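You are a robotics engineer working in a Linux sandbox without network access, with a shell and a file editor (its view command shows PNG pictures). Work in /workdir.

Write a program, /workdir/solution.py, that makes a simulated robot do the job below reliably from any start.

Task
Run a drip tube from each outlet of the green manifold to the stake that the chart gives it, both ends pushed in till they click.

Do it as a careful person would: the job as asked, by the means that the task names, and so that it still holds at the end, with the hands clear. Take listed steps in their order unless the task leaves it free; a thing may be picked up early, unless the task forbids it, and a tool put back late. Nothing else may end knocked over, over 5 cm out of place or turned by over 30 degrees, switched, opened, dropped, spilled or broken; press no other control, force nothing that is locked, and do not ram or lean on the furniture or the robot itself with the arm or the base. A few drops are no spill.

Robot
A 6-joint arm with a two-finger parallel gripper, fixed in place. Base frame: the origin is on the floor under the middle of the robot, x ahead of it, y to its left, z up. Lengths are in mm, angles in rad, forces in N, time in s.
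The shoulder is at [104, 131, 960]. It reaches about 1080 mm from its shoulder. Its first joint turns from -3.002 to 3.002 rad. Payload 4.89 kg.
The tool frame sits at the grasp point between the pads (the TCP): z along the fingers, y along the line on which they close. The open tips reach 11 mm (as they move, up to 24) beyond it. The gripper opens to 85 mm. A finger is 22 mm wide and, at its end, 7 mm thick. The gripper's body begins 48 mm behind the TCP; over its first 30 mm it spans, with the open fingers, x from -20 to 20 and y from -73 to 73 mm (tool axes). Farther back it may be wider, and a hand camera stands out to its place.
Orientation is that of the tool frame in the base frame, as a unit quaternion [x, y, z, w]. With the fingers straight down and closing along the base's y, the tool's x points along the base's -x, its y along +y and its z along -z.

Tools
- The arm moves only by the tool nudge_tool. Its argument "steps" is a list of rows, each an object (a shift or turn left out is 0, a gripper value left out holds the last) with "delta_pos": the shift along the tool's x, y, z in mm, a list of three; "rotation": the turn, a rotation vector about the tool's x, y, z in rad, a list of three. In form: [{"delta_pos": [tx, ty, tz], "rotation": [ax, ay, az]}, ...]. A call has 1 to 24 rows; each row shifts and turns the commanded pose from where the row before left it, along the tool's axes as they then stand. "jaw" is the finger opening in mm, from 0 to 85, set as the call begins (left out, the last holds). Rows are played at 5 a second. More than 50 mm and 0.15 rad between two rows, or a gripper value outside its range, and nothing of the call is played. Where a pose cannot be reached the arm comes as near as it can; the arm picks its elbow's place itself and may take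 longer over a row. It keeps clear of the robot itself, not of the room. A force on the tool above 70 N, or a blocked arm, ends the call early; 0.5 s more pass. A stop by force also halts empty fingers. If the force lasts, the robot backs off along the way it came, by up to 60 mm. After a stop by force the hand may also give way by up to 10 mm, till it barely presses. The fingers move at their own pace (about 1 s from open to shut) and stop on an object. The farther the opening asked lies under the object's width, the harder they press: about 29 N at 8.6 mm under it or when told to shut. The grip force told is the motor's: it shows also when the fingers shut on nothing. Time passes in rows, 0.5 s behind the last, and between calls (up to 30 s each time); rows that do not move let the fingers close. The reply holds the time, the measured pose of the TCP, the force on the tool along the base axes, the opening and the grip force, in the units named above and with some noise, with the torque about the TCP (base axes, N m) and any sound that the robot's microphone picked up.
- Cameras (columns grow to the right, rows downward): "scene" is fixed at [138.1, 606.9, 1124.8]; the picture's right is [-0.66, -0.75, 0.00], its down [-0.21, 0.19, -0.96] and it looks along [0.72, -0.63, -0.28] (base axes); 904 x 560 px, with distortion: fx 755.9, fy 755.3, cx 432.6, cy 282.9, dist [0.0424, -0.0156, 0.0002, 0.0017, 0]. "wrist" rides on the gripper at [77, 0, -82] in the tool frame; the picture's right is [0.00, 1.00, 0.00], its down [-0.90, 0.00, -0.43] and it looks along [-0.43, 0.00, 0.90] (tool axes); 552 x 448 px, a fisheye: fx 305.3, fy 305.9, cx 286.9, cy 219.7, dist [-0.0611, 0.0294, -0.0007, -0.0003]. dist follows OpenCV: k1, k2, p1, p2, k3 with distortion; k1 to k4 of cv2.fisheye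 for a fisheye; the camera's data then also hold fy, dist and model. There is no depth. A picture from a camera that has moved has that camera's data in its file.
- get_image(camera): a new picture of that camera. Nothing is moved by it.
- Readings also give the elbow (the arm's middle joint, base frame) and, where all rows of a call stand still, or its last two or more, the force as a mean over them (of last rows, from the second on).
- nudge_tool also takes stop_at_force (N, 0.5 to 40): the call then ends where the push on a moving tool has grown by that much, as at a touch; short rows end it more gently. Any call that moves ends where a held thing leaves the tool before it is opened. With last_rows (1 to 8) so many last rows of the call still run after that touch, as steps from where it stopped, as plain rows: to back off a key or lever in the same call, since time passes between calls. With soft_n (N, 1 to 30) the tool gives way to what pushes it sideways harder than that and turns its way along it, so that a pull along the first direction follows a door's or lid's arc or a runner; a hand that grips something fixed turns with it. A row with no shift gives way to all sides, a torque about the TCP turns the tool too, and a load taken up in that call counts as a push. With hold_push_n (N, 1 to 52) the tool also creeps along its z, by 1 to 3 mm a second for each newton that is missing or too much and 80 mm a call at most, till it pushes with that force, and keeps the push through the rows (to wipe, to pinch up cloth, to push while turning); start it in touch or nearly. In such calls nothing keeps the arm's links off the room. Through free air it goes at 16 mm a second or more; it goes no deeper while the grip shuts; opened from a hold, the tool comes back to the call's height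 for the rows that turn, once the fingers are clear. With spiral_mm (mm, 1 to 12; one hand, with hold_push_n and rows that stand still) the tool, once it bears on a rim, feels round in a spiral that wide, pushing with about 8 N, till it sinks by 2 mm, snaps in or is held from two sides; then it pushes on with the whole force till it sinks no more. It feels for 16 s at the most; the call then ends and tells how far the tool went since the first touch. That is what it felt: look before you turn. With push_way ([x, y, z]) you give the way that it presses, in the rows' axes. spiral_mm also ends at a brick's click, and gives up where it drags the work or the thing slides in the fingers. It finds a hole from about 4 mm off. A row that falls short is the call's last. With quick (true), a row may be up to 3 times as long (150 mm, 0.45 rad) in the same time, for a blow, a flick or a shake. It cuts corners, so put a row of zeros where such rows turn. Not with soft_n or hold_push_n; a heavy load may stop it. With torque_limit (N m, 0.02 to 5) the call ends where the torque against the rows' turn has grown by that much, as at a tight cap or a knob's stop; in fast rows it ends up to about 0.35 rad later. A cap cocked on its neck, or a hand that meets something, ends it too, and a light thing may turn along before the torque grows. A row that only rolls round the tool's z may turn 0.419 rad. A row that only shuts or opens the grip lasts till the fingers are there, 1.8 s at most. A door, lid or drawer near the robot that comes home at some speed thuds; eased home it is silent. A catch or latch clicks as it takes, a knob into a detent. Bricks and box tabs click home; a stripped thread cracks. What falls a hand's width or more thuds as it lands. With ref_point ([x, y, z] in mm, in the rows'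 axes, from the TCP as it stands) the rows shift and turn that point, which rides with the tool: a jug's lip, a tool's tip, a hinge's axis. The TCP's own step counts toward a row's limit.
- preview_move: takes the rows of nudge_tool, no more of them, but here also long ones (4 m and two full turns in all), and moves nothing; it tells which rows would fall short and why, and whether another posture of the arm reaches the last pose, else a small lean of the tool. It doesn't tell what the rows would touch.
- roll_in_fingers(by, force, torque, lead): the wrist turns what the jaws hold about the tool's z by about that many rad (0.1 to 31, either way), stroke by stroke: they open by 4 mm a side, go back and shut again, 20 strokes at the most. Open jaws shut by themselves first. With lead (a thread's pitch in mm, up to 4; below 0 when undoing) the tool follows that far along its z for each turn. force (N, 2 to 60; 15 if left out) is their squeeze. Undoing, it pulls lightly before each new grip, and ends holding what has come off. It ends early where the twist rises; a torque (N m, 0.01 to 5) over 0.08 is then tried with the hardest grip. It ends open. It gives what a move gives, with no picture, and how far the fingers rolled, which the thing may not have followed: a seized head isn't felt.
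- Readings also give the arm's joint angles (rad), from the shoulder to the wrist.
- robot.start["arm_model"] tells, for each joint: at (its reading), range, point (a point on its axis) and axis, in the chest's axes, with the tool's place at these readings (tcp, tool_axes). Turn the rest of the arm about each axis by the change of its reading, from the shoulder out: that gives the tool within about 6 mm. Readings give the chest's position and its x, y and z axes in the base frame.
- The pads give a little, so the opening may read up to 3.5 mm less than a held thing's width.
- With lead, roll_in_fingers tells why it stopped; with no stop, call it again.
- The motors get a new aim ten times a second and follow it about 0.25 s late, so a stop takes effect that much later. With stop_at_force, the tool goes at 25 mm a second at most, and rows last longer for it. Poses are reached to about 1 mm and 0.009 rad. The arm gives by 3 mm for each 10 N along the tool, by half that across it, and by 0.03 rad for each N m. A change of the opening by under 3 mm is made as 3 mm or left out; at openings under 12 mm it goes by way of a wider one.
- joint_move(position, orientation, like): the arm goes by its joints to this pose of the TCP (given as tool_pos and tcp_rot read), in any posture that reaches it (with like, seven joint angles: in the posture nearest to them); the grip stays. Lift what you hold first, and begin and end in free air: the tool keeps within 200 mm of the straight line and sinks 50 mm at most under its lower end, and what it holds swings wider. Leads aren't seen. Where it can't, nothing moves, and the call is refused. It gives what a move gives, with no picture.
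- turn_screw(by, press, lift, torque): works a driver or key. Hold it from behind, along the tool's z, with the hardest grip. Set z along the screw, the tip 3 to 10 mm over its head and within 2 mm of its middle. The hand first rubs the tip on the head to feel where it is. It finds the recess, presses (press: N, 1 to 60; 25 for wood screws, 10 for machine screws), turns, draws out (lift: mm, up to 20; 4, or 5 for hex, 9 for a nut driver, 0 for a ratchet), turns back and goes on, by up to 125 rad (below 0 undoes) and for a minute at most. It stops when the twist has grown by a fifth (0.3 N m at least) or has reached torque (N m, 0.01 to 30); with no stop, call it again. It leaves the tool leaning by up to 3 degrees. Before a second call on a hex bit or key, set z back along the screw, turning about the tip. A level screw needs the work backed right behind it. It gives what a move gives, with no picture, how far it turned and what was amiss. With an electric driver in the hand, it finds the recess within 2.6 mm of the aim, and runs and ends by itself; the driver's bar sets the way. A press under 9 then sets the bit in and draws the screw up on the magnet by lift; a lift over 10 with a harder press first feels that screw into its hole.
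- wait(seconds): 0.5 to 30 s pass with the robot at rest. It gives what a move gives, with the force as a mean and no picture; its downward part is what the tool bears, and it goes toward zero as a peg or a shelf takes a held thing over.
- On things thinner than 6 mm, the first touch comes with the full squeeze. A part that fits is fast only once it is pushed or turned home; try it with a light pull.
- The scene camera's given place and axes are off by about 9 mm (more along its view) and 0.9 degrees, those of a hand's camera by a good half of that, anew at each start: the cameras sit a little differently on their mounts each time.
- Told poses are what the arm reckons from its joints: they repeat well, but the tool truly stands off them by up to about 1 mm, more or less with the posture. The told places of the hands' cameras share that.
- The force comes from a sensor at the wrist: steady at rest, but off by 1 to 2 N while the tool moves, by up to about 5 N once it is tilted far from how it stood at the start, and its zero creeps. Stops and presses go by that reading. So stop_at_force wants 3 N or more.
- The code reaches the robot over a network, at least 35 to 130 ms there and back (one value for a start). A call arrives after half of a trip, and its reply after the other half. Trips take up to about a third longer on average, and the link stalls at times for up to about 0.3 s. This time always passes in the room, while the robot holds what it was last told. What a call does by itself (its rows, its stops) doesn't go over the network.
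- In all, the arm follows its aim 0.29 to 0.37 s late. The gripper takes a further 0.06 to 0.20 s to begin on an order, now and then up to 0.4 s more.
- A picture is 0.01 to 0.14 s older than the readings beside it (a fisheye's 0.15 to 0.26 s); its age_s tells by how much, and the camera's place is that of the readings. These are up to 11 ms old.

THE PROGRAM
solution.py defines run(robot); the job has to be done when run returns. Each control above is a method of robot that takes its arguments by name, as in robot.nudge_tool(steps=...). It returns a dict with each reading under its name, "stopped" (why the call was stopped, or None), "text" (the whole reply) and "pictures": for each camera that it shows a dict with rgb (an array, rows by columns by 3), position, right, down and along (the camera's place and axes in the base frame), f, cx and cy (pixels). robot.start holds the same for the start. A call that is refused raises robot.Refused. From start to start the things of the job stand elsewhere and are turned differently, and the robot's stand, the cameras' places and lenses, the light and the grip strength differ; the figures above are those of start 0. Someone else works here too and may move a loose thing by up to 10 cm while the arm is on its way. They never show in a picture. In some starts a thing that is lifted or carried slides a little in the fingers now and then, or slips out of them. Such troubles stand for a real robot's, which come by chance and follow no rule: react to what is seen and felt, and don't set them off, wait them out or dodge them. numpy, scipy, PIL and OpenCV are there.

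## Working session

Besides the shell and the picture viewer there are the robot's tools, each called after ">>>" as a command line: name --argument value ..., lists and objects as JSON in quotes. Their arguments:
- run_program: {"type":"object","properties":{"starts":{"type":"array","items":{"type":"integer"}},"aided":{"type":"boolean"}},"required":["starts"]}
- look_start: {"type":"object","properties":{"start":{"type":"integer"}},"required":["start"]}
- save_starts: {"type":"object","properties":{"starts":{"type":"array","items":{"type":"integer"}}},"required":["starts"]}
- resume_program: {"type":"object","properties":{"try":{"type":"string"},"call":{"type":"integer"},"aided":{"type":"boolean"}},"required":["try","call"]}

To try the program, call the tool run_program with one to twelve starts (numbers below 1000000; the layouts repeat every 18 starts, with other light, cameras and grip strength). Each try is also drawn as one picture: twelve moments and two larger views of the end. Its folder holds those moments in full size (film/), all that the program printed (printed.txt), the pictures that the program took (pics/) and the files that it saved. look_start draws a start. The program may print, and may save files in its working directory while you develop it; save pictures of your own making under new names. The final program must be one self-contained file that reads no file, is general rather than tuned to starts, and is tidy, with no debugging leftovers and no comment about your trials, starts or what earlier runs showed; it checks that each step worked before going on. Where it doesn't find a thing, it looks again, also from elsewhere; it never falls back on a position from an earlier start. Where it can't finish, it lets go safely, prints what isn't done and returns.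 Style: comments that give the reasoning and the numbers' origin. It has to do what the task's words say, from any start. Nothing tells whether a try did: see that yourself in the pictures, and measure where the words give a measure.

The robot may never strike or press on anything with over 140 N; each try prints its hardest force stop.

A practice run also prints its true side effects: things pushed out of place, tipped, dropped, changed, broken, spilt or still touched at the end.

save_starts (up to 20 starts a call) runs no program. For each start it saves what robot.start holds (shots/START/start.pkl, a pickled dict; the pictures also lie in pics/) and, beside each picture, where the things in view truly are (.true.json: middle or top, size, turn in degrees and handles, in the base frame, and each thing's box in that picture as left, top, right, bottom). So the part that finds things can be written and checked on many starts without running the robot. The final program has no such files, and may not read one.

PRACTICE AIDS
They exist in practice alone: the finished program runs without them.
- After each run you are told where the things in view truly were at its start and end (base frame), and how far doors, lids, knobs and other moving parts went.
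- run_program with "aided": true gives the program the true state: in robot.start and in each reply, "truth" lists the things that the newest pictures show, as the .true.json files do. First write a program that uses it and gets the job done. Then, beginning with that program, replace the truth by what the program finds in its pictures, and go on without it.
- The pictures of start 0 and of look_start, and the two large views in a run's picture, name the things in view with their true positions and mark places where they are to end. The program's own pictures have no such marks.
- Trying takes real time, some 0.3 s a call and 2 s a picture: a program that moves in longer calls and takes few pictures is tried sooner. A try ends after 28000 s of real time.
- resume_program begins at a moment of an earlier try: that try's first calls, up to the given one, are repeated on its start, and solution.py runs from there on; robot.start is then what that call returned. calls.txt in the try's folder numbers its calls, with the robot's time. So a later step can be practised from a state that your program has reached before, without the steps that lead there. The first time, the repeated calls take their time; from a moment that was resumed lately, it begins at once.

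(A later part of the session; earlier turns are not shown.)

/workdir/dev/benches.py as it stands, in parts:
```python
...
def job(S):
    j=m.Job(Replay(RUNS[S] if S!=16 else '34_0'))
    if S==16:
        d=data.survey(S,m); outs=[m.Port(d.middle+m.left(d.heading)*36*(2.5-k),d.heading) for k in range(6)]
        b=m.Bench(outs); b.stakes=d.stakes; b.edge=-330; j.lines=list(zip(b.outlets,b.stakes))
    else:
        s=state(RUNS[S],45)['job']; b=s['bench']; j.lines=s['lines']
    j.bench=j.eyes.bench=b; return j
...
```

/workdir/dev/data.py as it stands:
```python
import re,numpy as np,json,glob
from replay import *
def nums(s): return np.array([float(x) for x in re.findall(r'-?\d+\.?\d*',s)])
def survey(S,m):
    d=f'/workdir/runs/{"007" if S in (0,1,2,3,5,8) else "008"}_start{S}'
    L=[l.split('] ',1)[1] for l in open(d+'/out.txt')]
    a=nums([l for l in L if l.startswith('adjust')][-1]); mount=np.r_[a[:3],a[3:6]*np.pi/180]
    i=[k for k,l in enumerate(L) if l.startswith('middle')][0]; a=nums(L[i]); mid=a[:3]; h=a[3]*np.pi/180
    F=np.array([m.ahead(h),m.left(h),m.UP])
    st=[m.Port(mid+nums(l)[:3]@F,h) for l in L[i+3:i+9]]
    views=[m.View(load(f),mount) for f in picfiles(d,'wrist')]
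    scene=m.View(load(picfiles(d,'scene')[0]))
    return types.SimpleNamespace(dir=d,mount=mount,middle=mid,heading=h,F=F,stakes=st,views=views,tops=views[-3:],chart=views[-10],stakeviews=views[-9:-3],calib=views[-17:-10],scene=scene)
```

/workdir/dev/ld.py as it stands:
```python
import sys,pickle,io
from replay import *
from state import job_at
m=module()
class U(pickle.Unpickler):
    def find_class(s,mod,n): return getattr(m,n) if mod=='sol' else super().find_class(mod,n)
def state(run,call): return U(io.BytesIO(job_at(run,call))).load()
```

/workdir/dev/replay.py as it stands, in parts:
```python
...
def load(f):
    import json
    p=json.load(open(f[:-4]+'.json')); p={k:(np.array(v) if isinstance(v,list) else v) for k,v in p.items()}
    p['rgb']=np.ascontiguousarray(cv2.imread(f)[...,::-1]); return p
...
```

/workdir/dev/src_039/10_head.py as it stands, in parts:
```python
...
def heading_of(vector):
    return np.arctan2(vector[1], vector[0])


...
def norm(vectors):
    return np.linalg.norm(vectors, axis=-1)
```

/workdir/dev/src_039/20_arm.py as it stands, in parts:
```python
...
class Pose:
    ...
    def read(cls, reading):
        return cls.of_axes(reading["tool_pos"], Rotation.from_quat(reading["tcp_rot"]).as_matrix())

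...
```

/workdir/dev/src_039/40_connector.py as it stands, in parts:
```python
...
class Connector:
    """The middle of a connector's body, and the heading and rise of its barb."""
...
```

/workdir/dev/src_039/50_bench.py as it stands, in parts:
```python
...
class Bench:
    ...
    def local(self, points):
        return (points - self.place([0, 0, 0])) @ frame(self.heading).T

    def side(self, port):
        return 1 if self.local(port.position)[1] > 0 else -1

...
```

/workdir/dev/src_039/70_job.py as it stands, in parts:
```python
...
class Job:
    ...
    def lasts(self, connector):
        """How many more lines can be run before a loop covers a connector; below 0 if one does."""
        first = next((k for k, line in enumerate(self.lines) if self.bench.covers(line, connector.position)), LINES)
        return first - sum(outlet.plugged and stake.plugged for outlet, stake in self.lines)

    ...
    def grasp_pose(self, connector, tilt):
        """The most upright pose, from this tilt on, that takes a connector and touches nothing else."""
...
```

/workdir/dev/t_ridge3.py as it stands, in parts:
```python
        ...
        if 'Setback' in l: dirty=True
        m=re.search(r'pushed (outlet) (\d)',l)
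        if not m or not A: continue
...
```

```bash
cd /workdir/runs && for d in 040_start*; do echo == $d; grep -E ' X |\] planter' $d/out.txt | sed -E 's/^\[[^]]*\] //; s/ +/ /g' | awk '/^planter/{p=$0;next}{print $0}' | sed -E 's/ (-?[01]\.[0-9]:[-0-9.]+ )+/ /' | cut -c1-330; done
```

```text
== 040_start19
X 338 2.8:1.0 3.3:2.5 F3.7:2.8 F4.2:3.3 F4.7:3.5 F6.3:-0.4 F7.0:0.4 | F6.7:-0.1 F7.7:-0.0 F8.3:-0.2 F9.5:-0.1 F10.1:-0.4 F11.9:-0.1 F11.4:0.0 F13.0:0.0 F13.5:-0.1 F14.1:-0.1 F14.8:-0.3 slid 0.0
X 196 2.1:0.2 2.8:1.1 3.7:2.2 4.1:3.1 Q4.2:2.1 Q4.2:3.1 Q5.1:3.4 Q6.3:0.4 Q6.8:0.5 | Q7.1:1.0 Q7.5:1.2 Q7.4:1.6 Q8.0:2.9 Q8.4:3.1 Q10.9:4.2 Q11.6:4.0 Q12.3:4.7 Q12.9:4.8 Q13.3:4.8 Q13.7:6.1 Q14.5:7.6 slid 6.25
X 266 2.4:4.5 S2.4:1.3 S3.2:3.1 S3.6:3.9 S4.0:1.6 S5.3:0.1 S5.5:0.2 S6.1:0.2 S6.8:3.1 | S7.2:3.4 S7.3:3.4 S8.1:7.5 S8.2:7.7 S8.3:7.2 S9.5:3.5 S11.2:0.6! slid 0.25
X -196 2.0:0.5 2.0:0.5 2.8:2.4 3.3:2.8 S4.5:3.1 S5.8:-1.4 S6.5:-0.1 S6.9:1.2 | S7.5:4.4 S7.9:4.5 S8.1:4.3 S8.5:4.3 S10.1:3.6 S12.4:0.0! slid -0.25
X -340 2.2:1.6 3.1:2.9 F3.9:2.8 F4.2:3.1 F5.8:-0.0 F6.1:0.5 F6.7:1.7 | F7.2:3.0 F7.9:4.8 F8.4:5.0 F8.6:6.2 F10.8:1.1 F11.7:0.2! slid 0.5
X -268 LOOSE Q2.9:1.8 Q3.5:2.3 Q3.8:2.4 Q5.0:-0.3 Q5.4:-0.5 Q6.0:0.1 Q6.4:1.1 Q7.0:1.1 | Q7.3:2.7 Q7.6:3.4 Q8.5:4.8 Q8.9:4.0 Q9.3:4.4 Q10.1:4.0 Q10.8:4.4 Q11.7:4.1 Q12.5:4.9 Q13.1:5.1 Q13.9:3.9 Q14.7:3.5 slid 1.25
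== 040_start2
X 333 2.2:3.3 F2.5:1.4 F4.3:-0.3 F4.7:0.0 F5.0:1.4 F5.7:3.3 F6.0:3.2 F6.5:4.2 | F6.5:4.0 F6.9:4.5 F7.4:6.3 F7.6:6.1 F9.7:1.0 F10.5:-0.5! slid 0.0
X 189 2.3:1.4 3.5:2.7 Q3.7:2.7 Q4.0:2.9 Q4.8:-0.1 Q5.1:-0.4 Q5.6:0.0 Q6.0:0.8 Q6.6:2.0 | Q7.3:2.1 Q7.6:3.6 Q7.9:4.0 Q8.2:4.6 Q10.5:0.7 Q11.1:0.1! slid 0.0
X 261 S0.2:3.2 S0.3:-0.7 S1.2:0.3 S1.7:1.3 S2.2:3.0 S3.6:0.2 S4.0:0.4 S4.6:1.0 S5.2:4.8 S5.5:3.8 S5.9:5.3 S6.3:5.4 S6.6:6.7 | S6.8:4.4 S7.0:4.6 S8.0:4.2 S8.8:4.7 S10.4:0.1! slid -2.5
X -200 2.6:2.7 S3.4:1.0 S4.7:-0.7 S5.1:-0.1 S5.8:0.3 S6.5:0.7 S6.8:0.7 | S7.3:3.7 S7.7:4.4 S8.1:4.1 S9.2:4.2 S11.1:0.6! slid 0.0
== 040_start20
X 332 2.5:1.5 4.0:2.5 F4.1:-0.3 F4.9:-0.8 F5.8:-0.3 F5.7:-0.7 F6.7:-0.9 | F7.6:-0.7 F7.8:-0.3 F8.9:0.1 F9.2:-0.6 F10.1:-0.4 F11.0:-0.1! slid -0.5
X 189 2.4:-0.0 3.2:0.3 4.2:0.0 4.6:0.4 Q5.2:0.3 Q5.3:-0.0 Q6.4:0.1 Q6.8:-0.7 | Q7.4:-0.4 Q7.8:-0.8 Q8.3:-0.9 Q9.3:-0.8 Q9.6:0.6 Q10.6:-0.0 Q11.5:-0.9 Q12.0:-0.3 Q13.1:-0.2 Q12.9:2.9 Q13.6:2.8 Q14.3:2.6! slid 2.5
X 261 2.8:2.0 3.2:1.5 4.1:2.0 4.6:2.6 S6.1:-0.8 S6.5:1.9 S7.3:0.3 | S7.9:3.0 S8.5:-0.0 S9.1:2.1 S9.5:2.8 S9.7:3.5 S12.2:-0.2 S12.5:-0.2! slid 0.25
X -200 2.8:1.2 2.8:1.4 4.5:2.1 S4.7:0.2 S5.8:-0.1 S6.4:-0.3 S6.8:0.0 | S7.5:0.2 S8.1:0.3 S9.1:-0.3 S9.6:-0.3 S10.2:0.5 S11.2:-1.1 S11.7:-1.0 S12.4:-0.7! slid 1.0
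X -343 2.9:0.8 3.2:2.3 3.9:2.5 F4.5:1.4 F6.2:0.2 F6.7:0.3 | F7.5:0.6 F8.4:0.7 F8.9:1.1 F9.6:2.3 F10.2:3.1 F12.2:-0.3 F13.0:-0.2! slid 0.25
X -270 LOOSE 2.8:-0.0 3.6:0.6 4.6:1.3 Q5.0:-0.2 Q5.9:-0.4 Q6.0:0.2 Q6.8:-0.0 | Q7.3:-0.3 Q7.8:-0.1 Q8.3:-0.3 Q9.2:0.1 Q10.3:-0.2 Q11.1:-0.3 Q11.5:-0.0 Q12.0:-0.3 Q12.5:-0.5 Q13.3:-0.4 Q14.4:-0.2 Q14.8:0.0 slid 2.75
== 040_start22
X 342 2.4:1.6 3.2:2.4 3.8:3.2 F5.0:-0.2 F5.3:0.2 F5.8:0.1 F6.7:0.9 | F7.3:1.4 F7.7:2.3 F8.7:3.2 F9.5:3.2 F11.4:-0.0 F12.0:-0.3 F12.1:0.3! slid -0.5
X 199 3.0:1.6 4.0:1.6 4.9:3.2 Q5.0:-0.2 Q5.9:-0.8 Q6.6:0.0 | Q7.0:-0.0 Q7.8:0.5 Q8.6:0.3 Q9.0:0.7 Q10.9:-0.3 Q11.3:-0.7 Q11.8:-0.8! slid 0.25
X 269 2.0:1.0 2.7:1.8 3.2:2.3 3.7:2.7 S4.8:-1.1 S5.3:-0.1 S6.1:-0.0 S6.7:-0.3 | S7.5:-0.4 S8.4:0.1 S9.0:-0.3 S9.7:-0.0 S10.7:-0.5 S11.3:-0.4! slid -0.25
X -193 2.7:0.8 2.7:0.9 4.1:2.3 4.7:2.5 S6.1:0.6 S6.8:0.4 | S7.2:0.1 S7.9:0.1 S8.3:1.0 S8.9:0.4 S9.7:0.8 S10.2:0.6 S11.3:-1.3 S11.8:0.1! slid 0.5
X -337 2.0:0.4 2.5:0.4 3.3:2.0 3.8:2.2 5.4:1.5 F6.4:-0.1 F7.5:-0.2 | F8.2:0.3 F9.0:0.5 F9.4:0.5 F10.6:0.1 F11.3:-0.2! slid 0.25
== 040_start23
X 340 2.6:2.4 3.0:3.1 F3.2:3.4 F3.7:3.6 F5.2:-0.6 F5.7:1.1 F6.2:1.3 F6.3:3.3 F7.4:1.2 | F8.0:0.6 F9.0:1.1 F9.9:0.1 F11.3:0.5 F11.2:0.5 F12.0:-0.1 F12.6:0.3 F13.3:0.0 F14.4:0.3 F14.8:0.1 slid 1.75
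X 198 Q2.5:3.9 Q3.0:2.4 Q3.6:1.5 Q4.0:1.7 Q5.6:1.6 Q5.7:2.2 Q6.7:1.5 | Q7.2:1.2 Q7.8:1.7 Q8.8:1.1 Q9.3:1.5 Q9.8:2.1 Q10.4:2.7 Q11.2:2.2 Q11.7:1.5 Q13.2:-1.3! slid -4.5
== 040_start24
X 340 2.5:0.5 3.2:1.7 3.6:1.8 4.1:2.2 4.5:2.8 F5.7:0.0 F6.4:1.2 F7.2:1.3 | F8.0:1.2 F8.6:1.9 F9.5:0.5 F10.4:0.3! slid -1.5
X 197 2.1:1.0 2.1:1.2 2.5:2.9 Q3.9:1.6 Q4.8:3.3 Q5.3:2.8 Q6.2:2.8 Q7.5:2.0 | Q8.5:1.0 Q9.6:2.7 Q10.6:2.9 Q11.7:1.9 Q13.5:1.3 Q10.9:0.7 Q12.2:0.8 Q12.5:0.7 Q13.5:1.7 Q14.6:2.7 slid 5.75
X 265 2.5:0.8 2.5:0.8 3.2:1.4 3.7:2.5 S4.8:2.6 S5.1:1.2 S6.4:0.1 S6.9:0.0 | S7.6:0.6 S8.0:2.3 S8.3:2.3 S9.3:4.0 S11.3:0.2 S11.7:-0.2 S12.2:0.5! slid -1.0
X -180 2.0:-0.3 2.4:1.9 3.1:1.7 3.1:2.5 S5.2:0.3 S6.4:-0.0 S6.8:-0.5 | S6.9:-0.3 S7.4:-0.5 S8.2:1.1 S8.5:3.1 S9.6:3.5 S11.7:-0.6 S12.3:-0.8! slid -1.0
X -324 F2.3:0.1 F2.6:0.0 F3.1:0.6 F3.5:0.8 F4.5:1.0 F5.2:1.4 F5.5:0.9 F6.3:0.9 F6.9:-0.2 | F8.0:-0.1 F9.0:-0.4 F9.5:0.0 F9.7:-0.1 F10.2:-0.2 F11.4:-0.6 F11.3:-0.4 F13.1:-0.0 F13.1:0.1 F14.1:0.1 F15.1:-0.4 slid 0.25
X -254 LOOSE 2.0:0.7 2.9:1.4 Q4.0:0.6 Q4.4:0.4 Q5.5:0.6 Q5.8:0.2 Q6.7:0.3 | Q7.4:0.1 Q8.4:0.1 Q8.6:0.2 Q9.3:0.1 Q10.3:0.5 Q11.1:0.4 Q11.6:0.4 Q12.0:0.2 Q12.9:0.5 Q13.7:0.3 Q14.3:0.0 Q15.4:0.0 slid 0.0
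== 040_start47
X 336 2.2:1.1 2.8:3.0 F3.4:3.1 F4.4:3.4 F4.7:4.4 F6.2:-0.2 F6.7:0.3 | F7.2:1.8 F7.8:2.2 F8.2:3.3 F8.9:4.7 F11.6:-0.7 F12.3:-0.5! slid 0.0
X 192 2.3:2.1 2.7:3.4 Q3.0:1.6 Q3.5:1.7 Q4.1:2.4 Q5.8:0.4 Q6.0:0.1 Q6.5:0.2 Q7.0:1.4 | Q7.5:2.7 Q7.8:3.9 Q8.3:4.8 Q8.4:5.7 Q8.6:5.9 Q8.7:5.5 Q11.0:-0.9 Q13.4:2.7! slid 0.5
X 264 2.2:1.0 2.6:2.3 3.2:3.2 S4.3:3.5 S4.6:3.7 S4.8:4.2 S4.8:4.4 S5.7:-0.3 S6.3:0.3 S6.9:0.3 | S7.0:3.4 S7.4:3.4 S8.8:5.2 S8.9:7.8 S9.0:4.9 S11.9:-0.1! slid 0.0
== 040_start50
X 330 2.6:1.4 3.2:2.3 3.6:2.9 F4.9:-0.7 F5.4:1.1 F6.5:2.3 | F7.0:3.1 F7.8:3.2 F8.3:3.5 F10.8:-0.7 F11.2:0.9! slid 0.25
X 187 2.3:1.2 2.7:2.7 Q4.0:1.5 Q4.1:2.4 Q5.4:0.1 Q5.6:-0.1 Q5.7:1.4 Q6.1:3.2 Q6.9:3.5 | Q7.3:4.0 Q7.5:4.4 Q8.0:4.5 Q8.3:3.9 Q12.5:0.1! slid -0.5
X 259 2.3:1.8 2.7:2.3 3.6:3.3 S5.2:-0.4 S5.5:-0.1 S6.0:3.7 S6.8:3.3 | S7.1:3.8 S7.3:3.5 S9.2:-0.2 S9.8:0.6 S10.6:-0.4! slid -0.25
X -188 2.3:1.4 3.5:2.1 3.9:2.6 S5.5:-0.2 S5.7:0.3 S6.3:0.1 S7.0:0.0 | S7.7:4.1 S8.0:4.1 S8.4:3.9 S10.2:-0.3 S11.4:-0.1! slid 0.25
X -331 2.5:2.3 3.0:3.0 F4.3:0.3 F5.0:0.5 F6.0:0.5 F6.6:1.5 | F7.3:1.7 F7.9:5.3 F9.3:-0.4 F9.8:-0.4 F10.2:0.5 F11.1:-0.8! slid 0.25
X -260 LOOSE 2.7:1.4 Q3.3:-0.2 Q3.9:-0.1 Q4.6:-0.1 Q5.0:-0.1 Q5.3:-0.1 Q6.0:-0.2 Q6.7:0.1 | Q7.4:-0.2 Q8.4:-0.1 Q9.3:0.1 Q10.2:-0.2 Q10.1:-0.3 Q11.4:-0.2 Q12.1:0.1 Q12.1:-0.3 Q13.1:-0.1 Q13.6:0.0 Q14.5:0.3 slid -0.5
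```

```bash
cd /workdir/dev && cat src/50_bench.py && cat benches.py snap.py | head -70
```

```text
# ---------------------------------------------------------------------------- the bench

class Bench:
    """The bench and what stands on it. Its own coordinates run toward the manifold, to the
    left and up, from the point under the middle of the outlets."""

    def __init__(self, outlets):
        self.outlets, self.stakes = outlets, []
        self.middle = np.mean([outlet.position for outlet in outlets], 0)
        self.heading = outlets[0].heading
        self.top = self.middle[2] - OUTLET_HEIGHT
        self.edge = None

    def place(self, local):
        return [*self.middle[:2], self.top] + np.asarray(local, float) @ frame(self.heading)

    def local(self, points):
        return (points - self.place([0, 0, 0])) @ frame(self.heading).T

    def side(self, port):
        return 1 if self.local(port.position)[1] > 0 else -1

    def points_back(self, heading):
        """Whether the hand would have to turn nearly right round to face that way."""
        return abs(wrap(heading - self.heading)) > 125 * DEG

    def supports(self, position):
        return self.local(position)[0] > self.edge

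    def planter(self, side):
        return [stake for stake in self.stakes if self.side(stake) == side]

    def find_edge(self, views):
        """The front edge: the line along the manifold across which the colour changes throughout."""
        depths = np.arange(-450, -180)
        changes = 0
        for view in views:
            points = self.place(grid(depths, self.local(view.position)[1] + np.arange(-150, 150, 5), 0))
            colours, seen = view.sample(points), view.sees(points)
            changes += np.percentile(norm(colours[4:] - colours[:-4]) * seen[4:] * seen[:-4], 30, axis=1)
        self.edge = depths[2 + changes.argmax()]

    def room(self, points):
        """Distance of points from the manifold, planters, stakes, plants and seated connectors.
        Each is a box, given from a port as (inward, left, up) and measured in pictures."""
        manifold = Port(self.middle, self.heading)
        boxes = [(manifold, (0, -115, -60), (60, 115, 14)), (manifold, (9, -115, -60), (200, 115, 47)),
                 (manifold, (0, -132, -60), (40, 132, -34))]
        for stake in self.stakes:
            boxes += [(stake, (-1, -43, -120), (90, 43, -21)), (stake, (0, -14, -30), (26, 14, 14)),
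                      (stake, (20, -36, -30), (80, 36, 14))]
        boxes += [(port, (-32, -7, -7), (0, 7, 7)) for port in self.outlets + self.stakes if port.plugged]
        distances = []
        for port, low, high in boxes:
            local = frame(port.heading) @ (np.reshape(points, (-1, 3)) - port.position).T
            distances.append(np.maximum(np.c_[list(low)] - local, local - np.c_[list(high)]).max(0))
        return np.min(distances, 0).reshape(np.shape(points)[:-1])

    def hand_room(self, pose, jaw=JAW_OPEN):
        """The hand's least distance from those things. Only its fingertips may touch the bench."""
        heights = np.arange(0, HAND[-1, 0], 5)
        front, rear, span = (np.interp(heights, HAND[:, 0], column) for column in HAND.T[1:])
        span += np.interp(heights, HAND[3:5, 0], ((jaw - JAW_OPEN) / 2, 0))
        across, along = grid(np.linspace(0, 1, 7), np.linspace(-1, 1, 11)).reshape(-1, 2).T[..., None]
        hand = np.stack(np.broadcast_arrays(front + across * (rear - front), along * span, FINGER_END - heights), -1)
        upper = self.local(pose.point(hand[:, heights > 30]))
        return min(self.room(pose.point(hand)).min(), np.maximum(self.edge - upper[..., 0], upper[..., 2]).min())

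    def covers(self, line, position):
        """Whether a place is within 40 mm of a finished line's loop: about half an ellipse
        between its ports, as long as the tube less its sag."""
        a, b = (self.local(Connector.seated(port).point(COLLAR_END))[:2] for port in line)
        half = abs(a[1] - b[1]) / 2
        reach = np.sqrt(max(2 * ((TUBE_LENGTH - 28) / np.pi) ** 2 - half ** 2, 60 ** 2))
        depth, aside = self.local(position)[:2] - (a + b) / 2
        return (max(0, -depth) / (reach + 40)) ** 3 + (abs(aside) / (half + 40)) ** 3 < 1


class Snapshot:
    """The loose connectors and the tubes, as some views of the bench show them."""

    def __init__(self, bench, views):
        self.bench, self.views = bench, views
        seated = np.reshape([port.point(-BODY_HALF - 3) for port in bench.outlets + bench.stakes if port.plugged], (-1, 3))
        found = []
        for view in views:
            middle = int(bench.local(view.position)[1])
            points = bench.place(grid(range(-520, 70), range(middle - 280, middle + 280), BODY_RADIUS))
            for connector in spot_connectors([view] + [other for other in views if other is not view], points, self.possible):
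                # What lines up with a seated connector is that one.
                sight = connector.position - view.position
                if all(norm(np.cross(seated - view.position, sight)) > 14 * norm(sight)):
                    found.append(connector)
        self.loose = []
        for connector in sorted(found, key=lambda c: -c.match):
            # Markings and the floor match up to 0.72, but not at the height of the bench, where
            # connectors that touch each other match as badly.
            height, room = connector.position[2] - bench.top, bench.room(connector.position)
            if (connector.match > (0.55 if 2 < height < 20 and room > 5 else 0.75) and height < 130 and room > -3
                    and self.has_tube(connector) and all(norm(connector.position - c.position) > 9 for c in self.loose)):
                self.loose.append(connector.laid_on(bench.top) if 2 < height < 10.5 else connector)

    def possible(self, points):
        """Whether a connector can be there: on the bench, propped up, or hanging over the edge."""
        depth, _, height = self.bench.local(points).T
        hanging = (depth < self.bench.edge) & (depth > self.bench.edge - 120)
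        return ((height > BODY_RADIUS - 1) | hanging) & (height < 130) & (self.bench.room(points) > 2)

    def darkness(self, points):
        """The views' dark layers at an array of points, masked where a view doesn't see them."""
        return np.ma.masked_array([view.sample(points, view.dark) for view in self.views],
                                  [~view.sees(points) for view in self.views])

    def has_tube(self, connector, play=3):
        """Whether something dark lies across the line behind the collar; unseen counts as dark."""
        across = np.outer(range(-play, play + 1), left(connector.heading))
        behind = connector.point(COLLAR_END - play - np.arange(1, 9))[:, None] + across
        return self.darkness(behind).max(2).mean(0).filled(1).mean() > 0.4

    def shows(self, stakes):
        """Whether the stakes' tops show their colours where they should be."""
        tops = np.array([stake.point(STAKE_HALF, 0, STAKE_HALF) for stake in stakes])
        gaps = [norm(tint(colour) - stake.tint) for view in self.views
                for stake, colour, seen in zip(stakes, view.sample(tops), view.sees(tops)) if seen]
        print("shows", np.round(gaps, 2)) if np.mean(np.less(gaps, 0.35)) < 0.9 else 0  # DEV
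        return sum(gap < 0.35 for gap in gaps) >= 0.6 * len(gaps)

    def taken(self, points, besides=None):
        """Whether a tube (dark in every view) or a connector is at each point."""
        taken = self.darkness(points).min(0).filled(0) > 0.5
        for other in self.loose:
            if besides is None or norm(other.position - besides.position) > 6:
                taken |= other.distance(points) < 0
        return taken

    def crowding(self, connector, pose):
        """The area, in mm2, of other things in the fingers' way to a connector, or between them,
        where a tube would be caught. A tube right across makes about 120."""
        points = pose.point(grid(range(-13, 14, 2), range(-21, 22, 2), FINGER_END - np.arange(1, 110, 3)))
        across = np.array([left(connector.heading), np.cross(connector.axis, left(connector.heading))])
        own = (np.abs((points - connector.position) @ across.T) < (connector.radius + 2, 12)).all(-1)
        return 4 * (self.taken(points, connector) & ~own).any(-1).sum()

    def follow(self, connector, up_to):
        """Grow a beam of paths from a connector's collar, which pay for each step off the dark and
        for each bend. After each step, yields their length, points, last directions and costs."""
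        stride = 8.0
        bends = grid((-40, -22, -10, 0, 10, 22, 40), (-11, 0, 11)).reshape(-1, 2) * DEG
        paths, costs = connector.point(COLLAR_END)[None, None], np.zeros(1)
        angles = np.array([[connector.heading + np.pi, -connector.pitch]])
        for length in np.arange(stride, up_to, stride):
            angles = angles[:, None] + bends
            heading, pitch = np.moveaxis(angles, -1, 0)
            ways = np.stack([np.cos(pitch) * np.cos(heading), np.cos(pitch) * np.sin(heading), np.sin(pitch)], -1)
            points = paths[:, -1:] + stride * ways
            local = self.bench.local(points)
            landed = (local[..., 2] < TUBE_RADIUS) & (local[..., 0] > self.bench.edge)
            points[landed, 2], angles[landed, 1] = self.bench.top + TUBE_RADIUS, 0
            costs = costs[:, None] + 1 - self.darkness(points).mean(0).filled(0.6) + 1.2 * norm(bends) ** 2
            order = np.argsort(costs, None)[:6000]
            points, angles, ways, costs = (a.reshape(-1, *a.shape[2:])[order] for a in (points, angles, ways, costs))
            cells = np.round(np.c_[points, angles] / [3, 3, 5, 0.25, 0.3]) @ 1000.0 ** np.arange(5)
            kept = np.sort(np.unique(cells, return_index=True)[1])[:700]
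            paths = np.concatenate([paths[order[kept] // len(bends)], points[kept, None]], 1)
            angles, costs = angles[kept], costs[kept]
            yield length, paths, ways[kept], costs

    def course(self, connector):
        """Stretches along a connector's half of the tube, each faced so that it suits the hand."""
        *_, (length, paths, _, _) = self.follow(connector, TUBE_LENGTH / 2)
        distances = np.linspace(0, length, len(paths[0])) - COLLAR_END
        return [Stretch(far, near, -behind) if self.bench.points_back(heading_of(near - far)) else Stretch(near, far, behind)
                for near, far, behind in zip(paths[0], paths[0, 4:], distances[2:])]

    def trace(self, connector, candidates):
        """How badly each candidate fits as the far end of a connector's tube. Where tubes run
        side by side the beam splits, and the tube's length decides."""
        misfits = np.full(len(candidates), np.inf)
        for length, paths, ways, costs in self.follow(connector, 1.1 * TUBE_LENGTH):
            if length > 0.88 * TUBE_LENGTH:
                arrivals = [np.min(costs + (norm(paths[:, -1] - c.point(COLLAR_END)) / 7) ** 2 + 2 * norm(ways - c.axis) ** 2)
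                            for c in candidates]
                misfits = np.minimum(misfits, np.add(arrivals, ((length - TUBE_LENGTH) / 18) ** 2))
        return misfits

    def pair(self, connectors, doubts=0):
        """Each connector's far end, or None. True pairs have misfits under 5, and staying single
        counts as 20. `doubts` are added to the misfits of the first connector."""
        misfits = np.array([self.trace(connector, connectors) for connector in connectors])
        misfits = np.minimum(misfits, misfits.T)
        np.fill_diagonal(misfits, 20)
        misfits[0] += doubts
        misfits[:, 0] += doubts
        return {connectors[i]: connectors[j] if i != j else None for i, j in zip(*linear_sum_assignment(misfits))}

from ld import *
import data
RUNS='34_0 35_19 35_20 34_21 34_4 33_5 35_24 35_25 35_26 34_9 34_28 35_29 34_30 34_13 35_32 35_33 8_16 34_35'.split()
def job(S):
    j=m.Job(Replay(RUNS[S] if S!=16 else '34_0'))
    if S==16:
        d=data.survey(S,m); outs=[m.Port(d.middle+m.left(d.heading)*36*(2.5-k),d.heading) for k in range(6)]
        b=m.Bench(outs); b.stakes=d.stakes; b.edge=-330; j.lines=list(zip(b.outlets,b.stakes))
    else:
        s=state(RUNS[S],45)['job']; b=s['bench']; j.lines=s['lines']
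    j.bench=j.eyes.bench=b; return j
if __name__=='__main__':
  for S in range(18):
    j=job(S); b=j.bench; A=j.arm
    out=[]
    for o,st in ((b.outlets[0],1),(b.outlets[-1],-1)):
        aside=b.local(o.position)[1]+st*380
        out.append([round(A.spare_reach(m.Pose(b.place([b.edge+155,aside,h]),b.heading,60*m.DEG))) for h in (m.HANGING+100,m.HANGING+5)])
    sq=[(round(j.astride(s.point(-27),s.heading).roll/m.DEG),round(j.tilt_for(s.point(-5),s.heading,(-12*m.DEG,12*m.DEG))/m.DEG)) for s in sorted(b.stakes,key=lambda s:-b.local(s.position)[1])[::5]]
    print(S,b.middle.round(),round(b.heading/m.DEG),b.edge,out,sq,[round(b.local(s.position)[1]) for s in b.stakes])
from ld import *
import re,copy,time,cv2
def jobs(run,only=None):
    """yield (call, picture count, job) at each 'map' line of a run, with the current code"""
    d=rundir(run); L=open(d+'/out.txt').read().split('\n')
    c0=int(re.match(r'\[c(\d+)',[l for l in L if '] map' in l][0])[1])
    st=state(run,c0); R=Replay(run); j=m.Job(R); j.bench=j.eyes.bench=b=st['job']['bench']; j.lines=st['job']['lines']; j.eyes.mount=mount=st['mount']
    files=picfiles(d,'wrist'); reads=[R.start]+[r for n,k,r in R.log if n=='get_image' and k['camera']=='wrist']
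    allr=[R.start]+[r for n,k,r in R.log if 'wrist' in r['pictures']]; idx=[[i for i,a in enumerate(allr) if a is r][0] for r in reads]
    wood=b.place(m.grid(range(-290,-40,10),range(-550,550,10),0))
    def view(p):
        pic=load(files[idx[p]])
        if j.eyes.clear is None: j.eyes.clear=m.beside_hand(m.View(pic,mount),m.Pose.read([R.log[i-1][2] for i,e in enumerate(R.log) if e[2] is reads[p]][0]))
        return m.BenchView(pic,mount,wood,j.eyes.clear)
    j.view=view; k=-1
    for l in L:
        for port in b.outlets+b.stakes:
            if '] pushed '+port.name in l: port.plugged=True; port.clicked='snap' in l
            if 'come out of '+port.name in l: port.plugged=port.clicked=False
        if '] map' in l:
            k+=1; c,p=map(int,re.match(r'\[c(\d+) p(\d+)',l).groups())
            if only is None or only(k,c,j):
                j.snapshot=m.Snapshot(b,[view(q) for q in range(p-4,p+1)]); yield c,p,j
def loc(j,c): return c and (*j.bench.local(c.position).round().astype(int),round(m.wrap(c.heading-j.bench.heading)/m.DEG))
def ortho(j,scale=1.5):
    b=j.bench; P=b.place(m.grid(np.arange(110,-380,-1/scale),np.arange(500,-500,-1/scale),2.5)); V=j.snapshot.views
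    w=np.array([v.sees(P)*1e3-m.norm(P-v.position) for v in V]).argmax(0)
    im=np.take_along_axis(np.array([v.sample(P) for v in V]),w[None,...,None],0)[0].astype(np.uint8)[...,::-1].copy()
    px=lambda p:tuple(((np.array([500,110])-b.local(p)[[1,0]])*scale).round().astype(int).tolist())
    return im,px
```

```bash
cd /workdir/dev && cat > t_order.py <<'EOF'
from benches import *
import json,itertools
for S in range(18):
    j=job(S); b=j.bench
    for p in b.outlets+b.stakes: p.plugged=p.clicked=False
    t=json.load(open(f'/workdir/shots/{S}/pics/000_scene.true.json'))['things']; tubes=[]
    for i,x in enumerate(t):
        if x['name']=='drip tube':
            ends=[np.array(x['corners'][0]),np.array(x['corners'][2])]; cs=[]
            for e in ends:
                y=min((y for y in t if y['name']=='tube connector'),key=lambda y:np.linalg.norm(y['centre']-e))
                if np.linalg.norm(y['centre']-e)<25: cs.append(m.Connector(np.array([*y['centre'][:2],b.top+6.5]),m.heading_of(y['centre']-e)))
                else: cs.append(m.Connector(np.array([*e[:2],b.top+6.5]),b.heading+np.pi/2*(1 if not cs else -1)))
            tubes.append(cs)
    first=''.join('L' if b.local(a.position)[1]>b.local(c.position)[1] else 'R' for a,c in tubes)
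    T=[max(cs,key=lambda c:b.local(c.position)[1]) for cs in tubes]
    out=[]
    for sgn in (1,-1):
        j.lines=sorted(j.lines,key=lambda line:(sgn*b.side(line[1]),abs(b.local(line[1].position)[1])))
        w=sorted(j.lasts(c) for c in T); out.append((w,max(k-x for k,x in enumerate(w))))
    bad=[tuple(b.local(c.position)[:2].round()) for c in T if (p:=j.grasp_pose(c,4*m.DEG)) is None or abs(p.roll)>11*m.DEG]
    print(S,first,*out,bad)
EOF
python3 t_order.py
```

```text
0 LLRRRR ([3, 3, 4, 4, 6, 6], -1) ([0, 0, 1, 1, 6, 6], 2) []
1 LRRRLL ([3, 3, 4, 4, 6, 6], -1) ([0, 0, 1, 1, 6, 6], 2) []
2 RRRRRR ([3, 4, 4, 4, 6, 6], -1) ([0, 1, 1, 1, 6, 6], 2) []
3 RRLRRR ([3, 3, 4, 5, 6, 6], -1) ([0, 0, 1, 2, 6, 6], 1) [(-33.0, 112.0)]
4 RLRRLL ([3, 3, 4, 4, 6, 6], -1) ([0, 0, 1, 1, 6, 6], 2) [(-20.0, 282.0)]
5 LRLRLL ([3, 3, 4, 4, 4, 6], 0) ([0, 0, 1, 1, 1, 6], 3) []
6 RLLLRL ([3, 4, 4, 4, 5, 6], -1) ([0, 1, 1, 1, 2, 6], 2) [(-17.0, 285.0)]
7 LRRRLR ([3, 3, 4, 6, 6, 6], -1) ([0, 0, 1, 6, 6, 6], 1) [(-37.0, 94.0)]
8 LLLLRL ([3, 3, 3, 3, 5, 6], 0) ([0, 0, 0, 0, 2, 6], 3) [(-28.0, 232.0)]
9 RLLLRL ([3, 3, 4, 4, 6, 6], -1) ([0, 0, 1, 1, 6, 6], 2) [(-15.0, 149.0)]
10 RLLLLL ([3, 3, 3, 4, 5, 6], -1) ([0, 0, 0, 1, 2, 6], 2) [(-43.0, 321.0), (-37.0, 183.0)]
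11 RLRLRL ([3, 3, 4, 4, 4, 6], 0) ([0, 0, 1, 1, 1, 6], 3) [(-73.0, 243.0), (-66.0, 273.0)]
12 RLRLRR ([3, 3, 3, 4, 4, 6], 0) ([0, 0, 0, 1, 1, 6], 3) []
13 RLLLRR ([3, 3, 3, 4, 5, 6], -1) ([0, 0, 0, 1, 2, 6], 2) [(-24.0, 96.0), (-61.0, 211.0)]
14 LLRRLL ([3, 3, 4, 4, 6, 6], -1) ([0, 0, 1, 1, 6, 6], 2) [(-51.0, 242.0)]
15 RLLLLL ([3, 3, 3, 3, 5, 6], 0) ([0, 0, 0, 0, 2, 6], 3) []
16 RRRRLR ([3, 3, 4, 6, 6, 6], -1) ([0, 0, 1, 6, 6, 6], 1) [(-23.0, 131.0), (-31.0, 290.0)]
17 RRRRLL ([3, 3, 3, 4, 4, 5], 0) ([0, 0, 0, 1, 1, 2], 3) [(1.0, 195.0)]
```

```bash
cd /workdir/dev && python3 - <<'EOF'
import re,glob,numpy as np
for d in sorted(glob.glob('/workdir/runs/03[4589]_start*')):
    L=open(d+'/out.txt').read().split('\n')
    for i,l in enumerate(L):
        m=re.search(r'pushed (outlet) (\d)',l)
        if not m: continue
        lg=np.array(eval(L[i-1].split('log ')[1].split('#')[0]))
        if lg.ndim<2 or lg.shape[1]!=8: continue
        a=lg[lg[:,2]<5.5]
        if (len(a) and a[:,5].max()>16) or 'snap' not in l or lg[:,1].sum()>5:
            t=[x for x in L[:i] if '] take' in x][-1]
            print(d[-11:],re.sub(' +',' ',t.split('take')[1]),'|',re.sub(' +',' ',L[i-2].split(']',1)[1][:60]),'|',re.sub(' +',' ',l.split('pushed')[1])[:34])
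            print('    ',' '.join(f"{'t' if e[1] else ''}{e[2]}:{e[5]:.0f}"+(f"({e[6]:.0f},{e[7]:.0f})" if k<7 else '') for k,e in enumerate(lg))[:330])
EOF
```

```text
038_start19  False 12.8 [-0.6 0. -1.74] tilt 4 roll 0 collar -21.5 |  before outlet 4 -0.75 [0.31 0.07 0. ] |  outlet 4 snap 11.6 slid -1.0 [11.
     0.5:4(0,1) 1.8:6(0,3) 2.3:9(-1,2) 2.6:16(0,-1) 3.3:21(-0,-2) 3.5:23(-0,-2) t5.6:18(-1,0) 5.6:21 5.6:24 t6.0:25 t6.6:29 t6.9:28 t7.4:30 t7.6:30 t7.9:33 t8.6:33 t10.0:32 t11.5:28 11.6:28
038_start19  True 12.8 [-1.33 -0. 1.11] tilt 4 roll 0 collar -19.25 |  before outlet 6 0.5 [ 0.01 -0.19 0. ] |  outlet 6 snap 12.3 slid 0.25 [13.
     1.0:2(0,1) 2.2:6(-0,2) 2.9:9(-1,2) 3.9:15(-0,-1) 6.3:16(-1,-0) 6.5:17(0,1) 7.0:24(-0,-2) t7.5:23 t7.8:24 t8.3:26 t8.5:28 t8.6:28 t12.2:17 12.3:17
038_start23  False 12.9 [ 0.44 0. -1.32] tilt 4 roll 0 collar -21.25 |  before outlet 4 -0.25 [ 0.02 -0.06 0. ] |  outlet 4 snap 11.4 slid -1.25 [11
     1.3:1(-1,3) 2.1:4(-2,4) 3.6:8(-2,4) 4.9:12(-1,2) 5.0:16(-0,1) 5.1:23(0,-2) t7.2:18(1,0) 7.2:27 t8.5:21 8.4:26 t10.1:25 t11.4:21 11.4:21
038_start23  True 12.9 [-0.14 -0. 1.12] tilt 4 roll 0 collar -18.75 |  before outlet 3 -1.25 [0.67 0.3 0. ] |  outlet 3 -2.0 slid -1.75 [-1.17 -
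     -1.9:12(1,-0) -1.9:19(1,-1) -2.0:22(2,-1) t-2.0:24(0,-1) t-2.0:26(1,0) t-2.0:28(-0,-1)
038_start23  True 12.9 [-1.01 0. 1.96] tilt 4 roll 0 collar -20.0 |  before outlet 5 1.5 [0.25 0.02 0. ] |  outlet 5 snap 11.6 slid 1.0 [13.1
     0.8:3(-1,2) 2.4:5(-1,2) 3.0:11(-0,0) 3.3:15(-0,-1) 5.2:18(-0,-1) 5.2:23(-0,-2) t6.0:22(-0,-2) 6.0:25 t6.5:24 t7.2:24 t7.8:24 t9.1:23 t9.8:22 9.8:26 t11.6:19 11.6:19
038_start24  True 12.9 [ 0.52 -0. 0.94] tilt 4 roll 0 collar -19.0 |  before outlet 6 0.25 [0.04 0.06 0. ] |  outlet 6 0.4 slid 0.5 [2.4 1.07 1
     0.2:4(-2,-2) 0.2:10(-2,-1) 0.2:16(-2,-2) 0.1:20(-1,-2) 0.2:24(0,-2) t0.3:27(-1,-2) t0.4:26(0,0) t0.4:29
038_start47  True 12.7 [-0.34 0. 1.52] tilt 4 roll 0 collar -19.75 |  before outlet 5 -1.25 [ 0.81 -0.18 0. ] |  outlet 5 -0.4 slid -1.25 [-0.13 -
     -0.4:10(1,-1) -0.5:17(-0,-3) -0.5:25(0,-4) t-0.4:26(0,-3) t-0.4:28(0,-2) t-0.4:27(0,-2)
039_start19  False 12.8 [-0.41 -0. -1.51] tilt 4 roll 0 collar -21.25 |  before outlet 4 -0.25 [ 0.2 -0.01 0. ] |  outlet 4 snap 12.0 slid -0.5 [12.
     0.8:0(-0,0) 2.4:5(-0,1) 2.9:10(1,-1) 3.5:13(-0,-2) 4.2:16(0,-1) 6.3:18(-1,-1) 6.7:22(-0,-2) 6.8:25 t7.7:23 t8.1:24 t8.4:26 t11.9:16 12.0:16
039_start19  True 12.8 [-0.45 0. 0.86] tilt 4 roll 0 collar -19.5 |  before outlet 5 0.5 [0.38 0.04 0. ] |  outlet 5 snap 11.8 slid 1.0 [12.1
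     1.5:1(-0,0) 2.7:3(-1,1) 3.4:8(-1,0) 4.2:13(-0,-1) 5.0:16(0,-2) 6.8:17(0,-2) 7.2:21(-0,-2) 7.6:24 t8.6:23 t9.0:24 t11.7:15 11.8:16
039_start24  False 12.9 [ 2.64 0. -1.81] tilt 5 roll 0 collar -21.0 |  before outlet 6 0.25 [-0.14 0.06 0. ] |  outlet 6 snap 11.9 slid 0.25 [12.
     0.1:6(-0,-0) 0.2:12(-1,-1) 4.8:4(-1,4) 5.1:7(-1,2) 5.2:14(-4,1) 5.1:17(-3,1) 6.1:22(-2,0) 6.4:24 t7.6:22 t11.8:15 11.9:14
```

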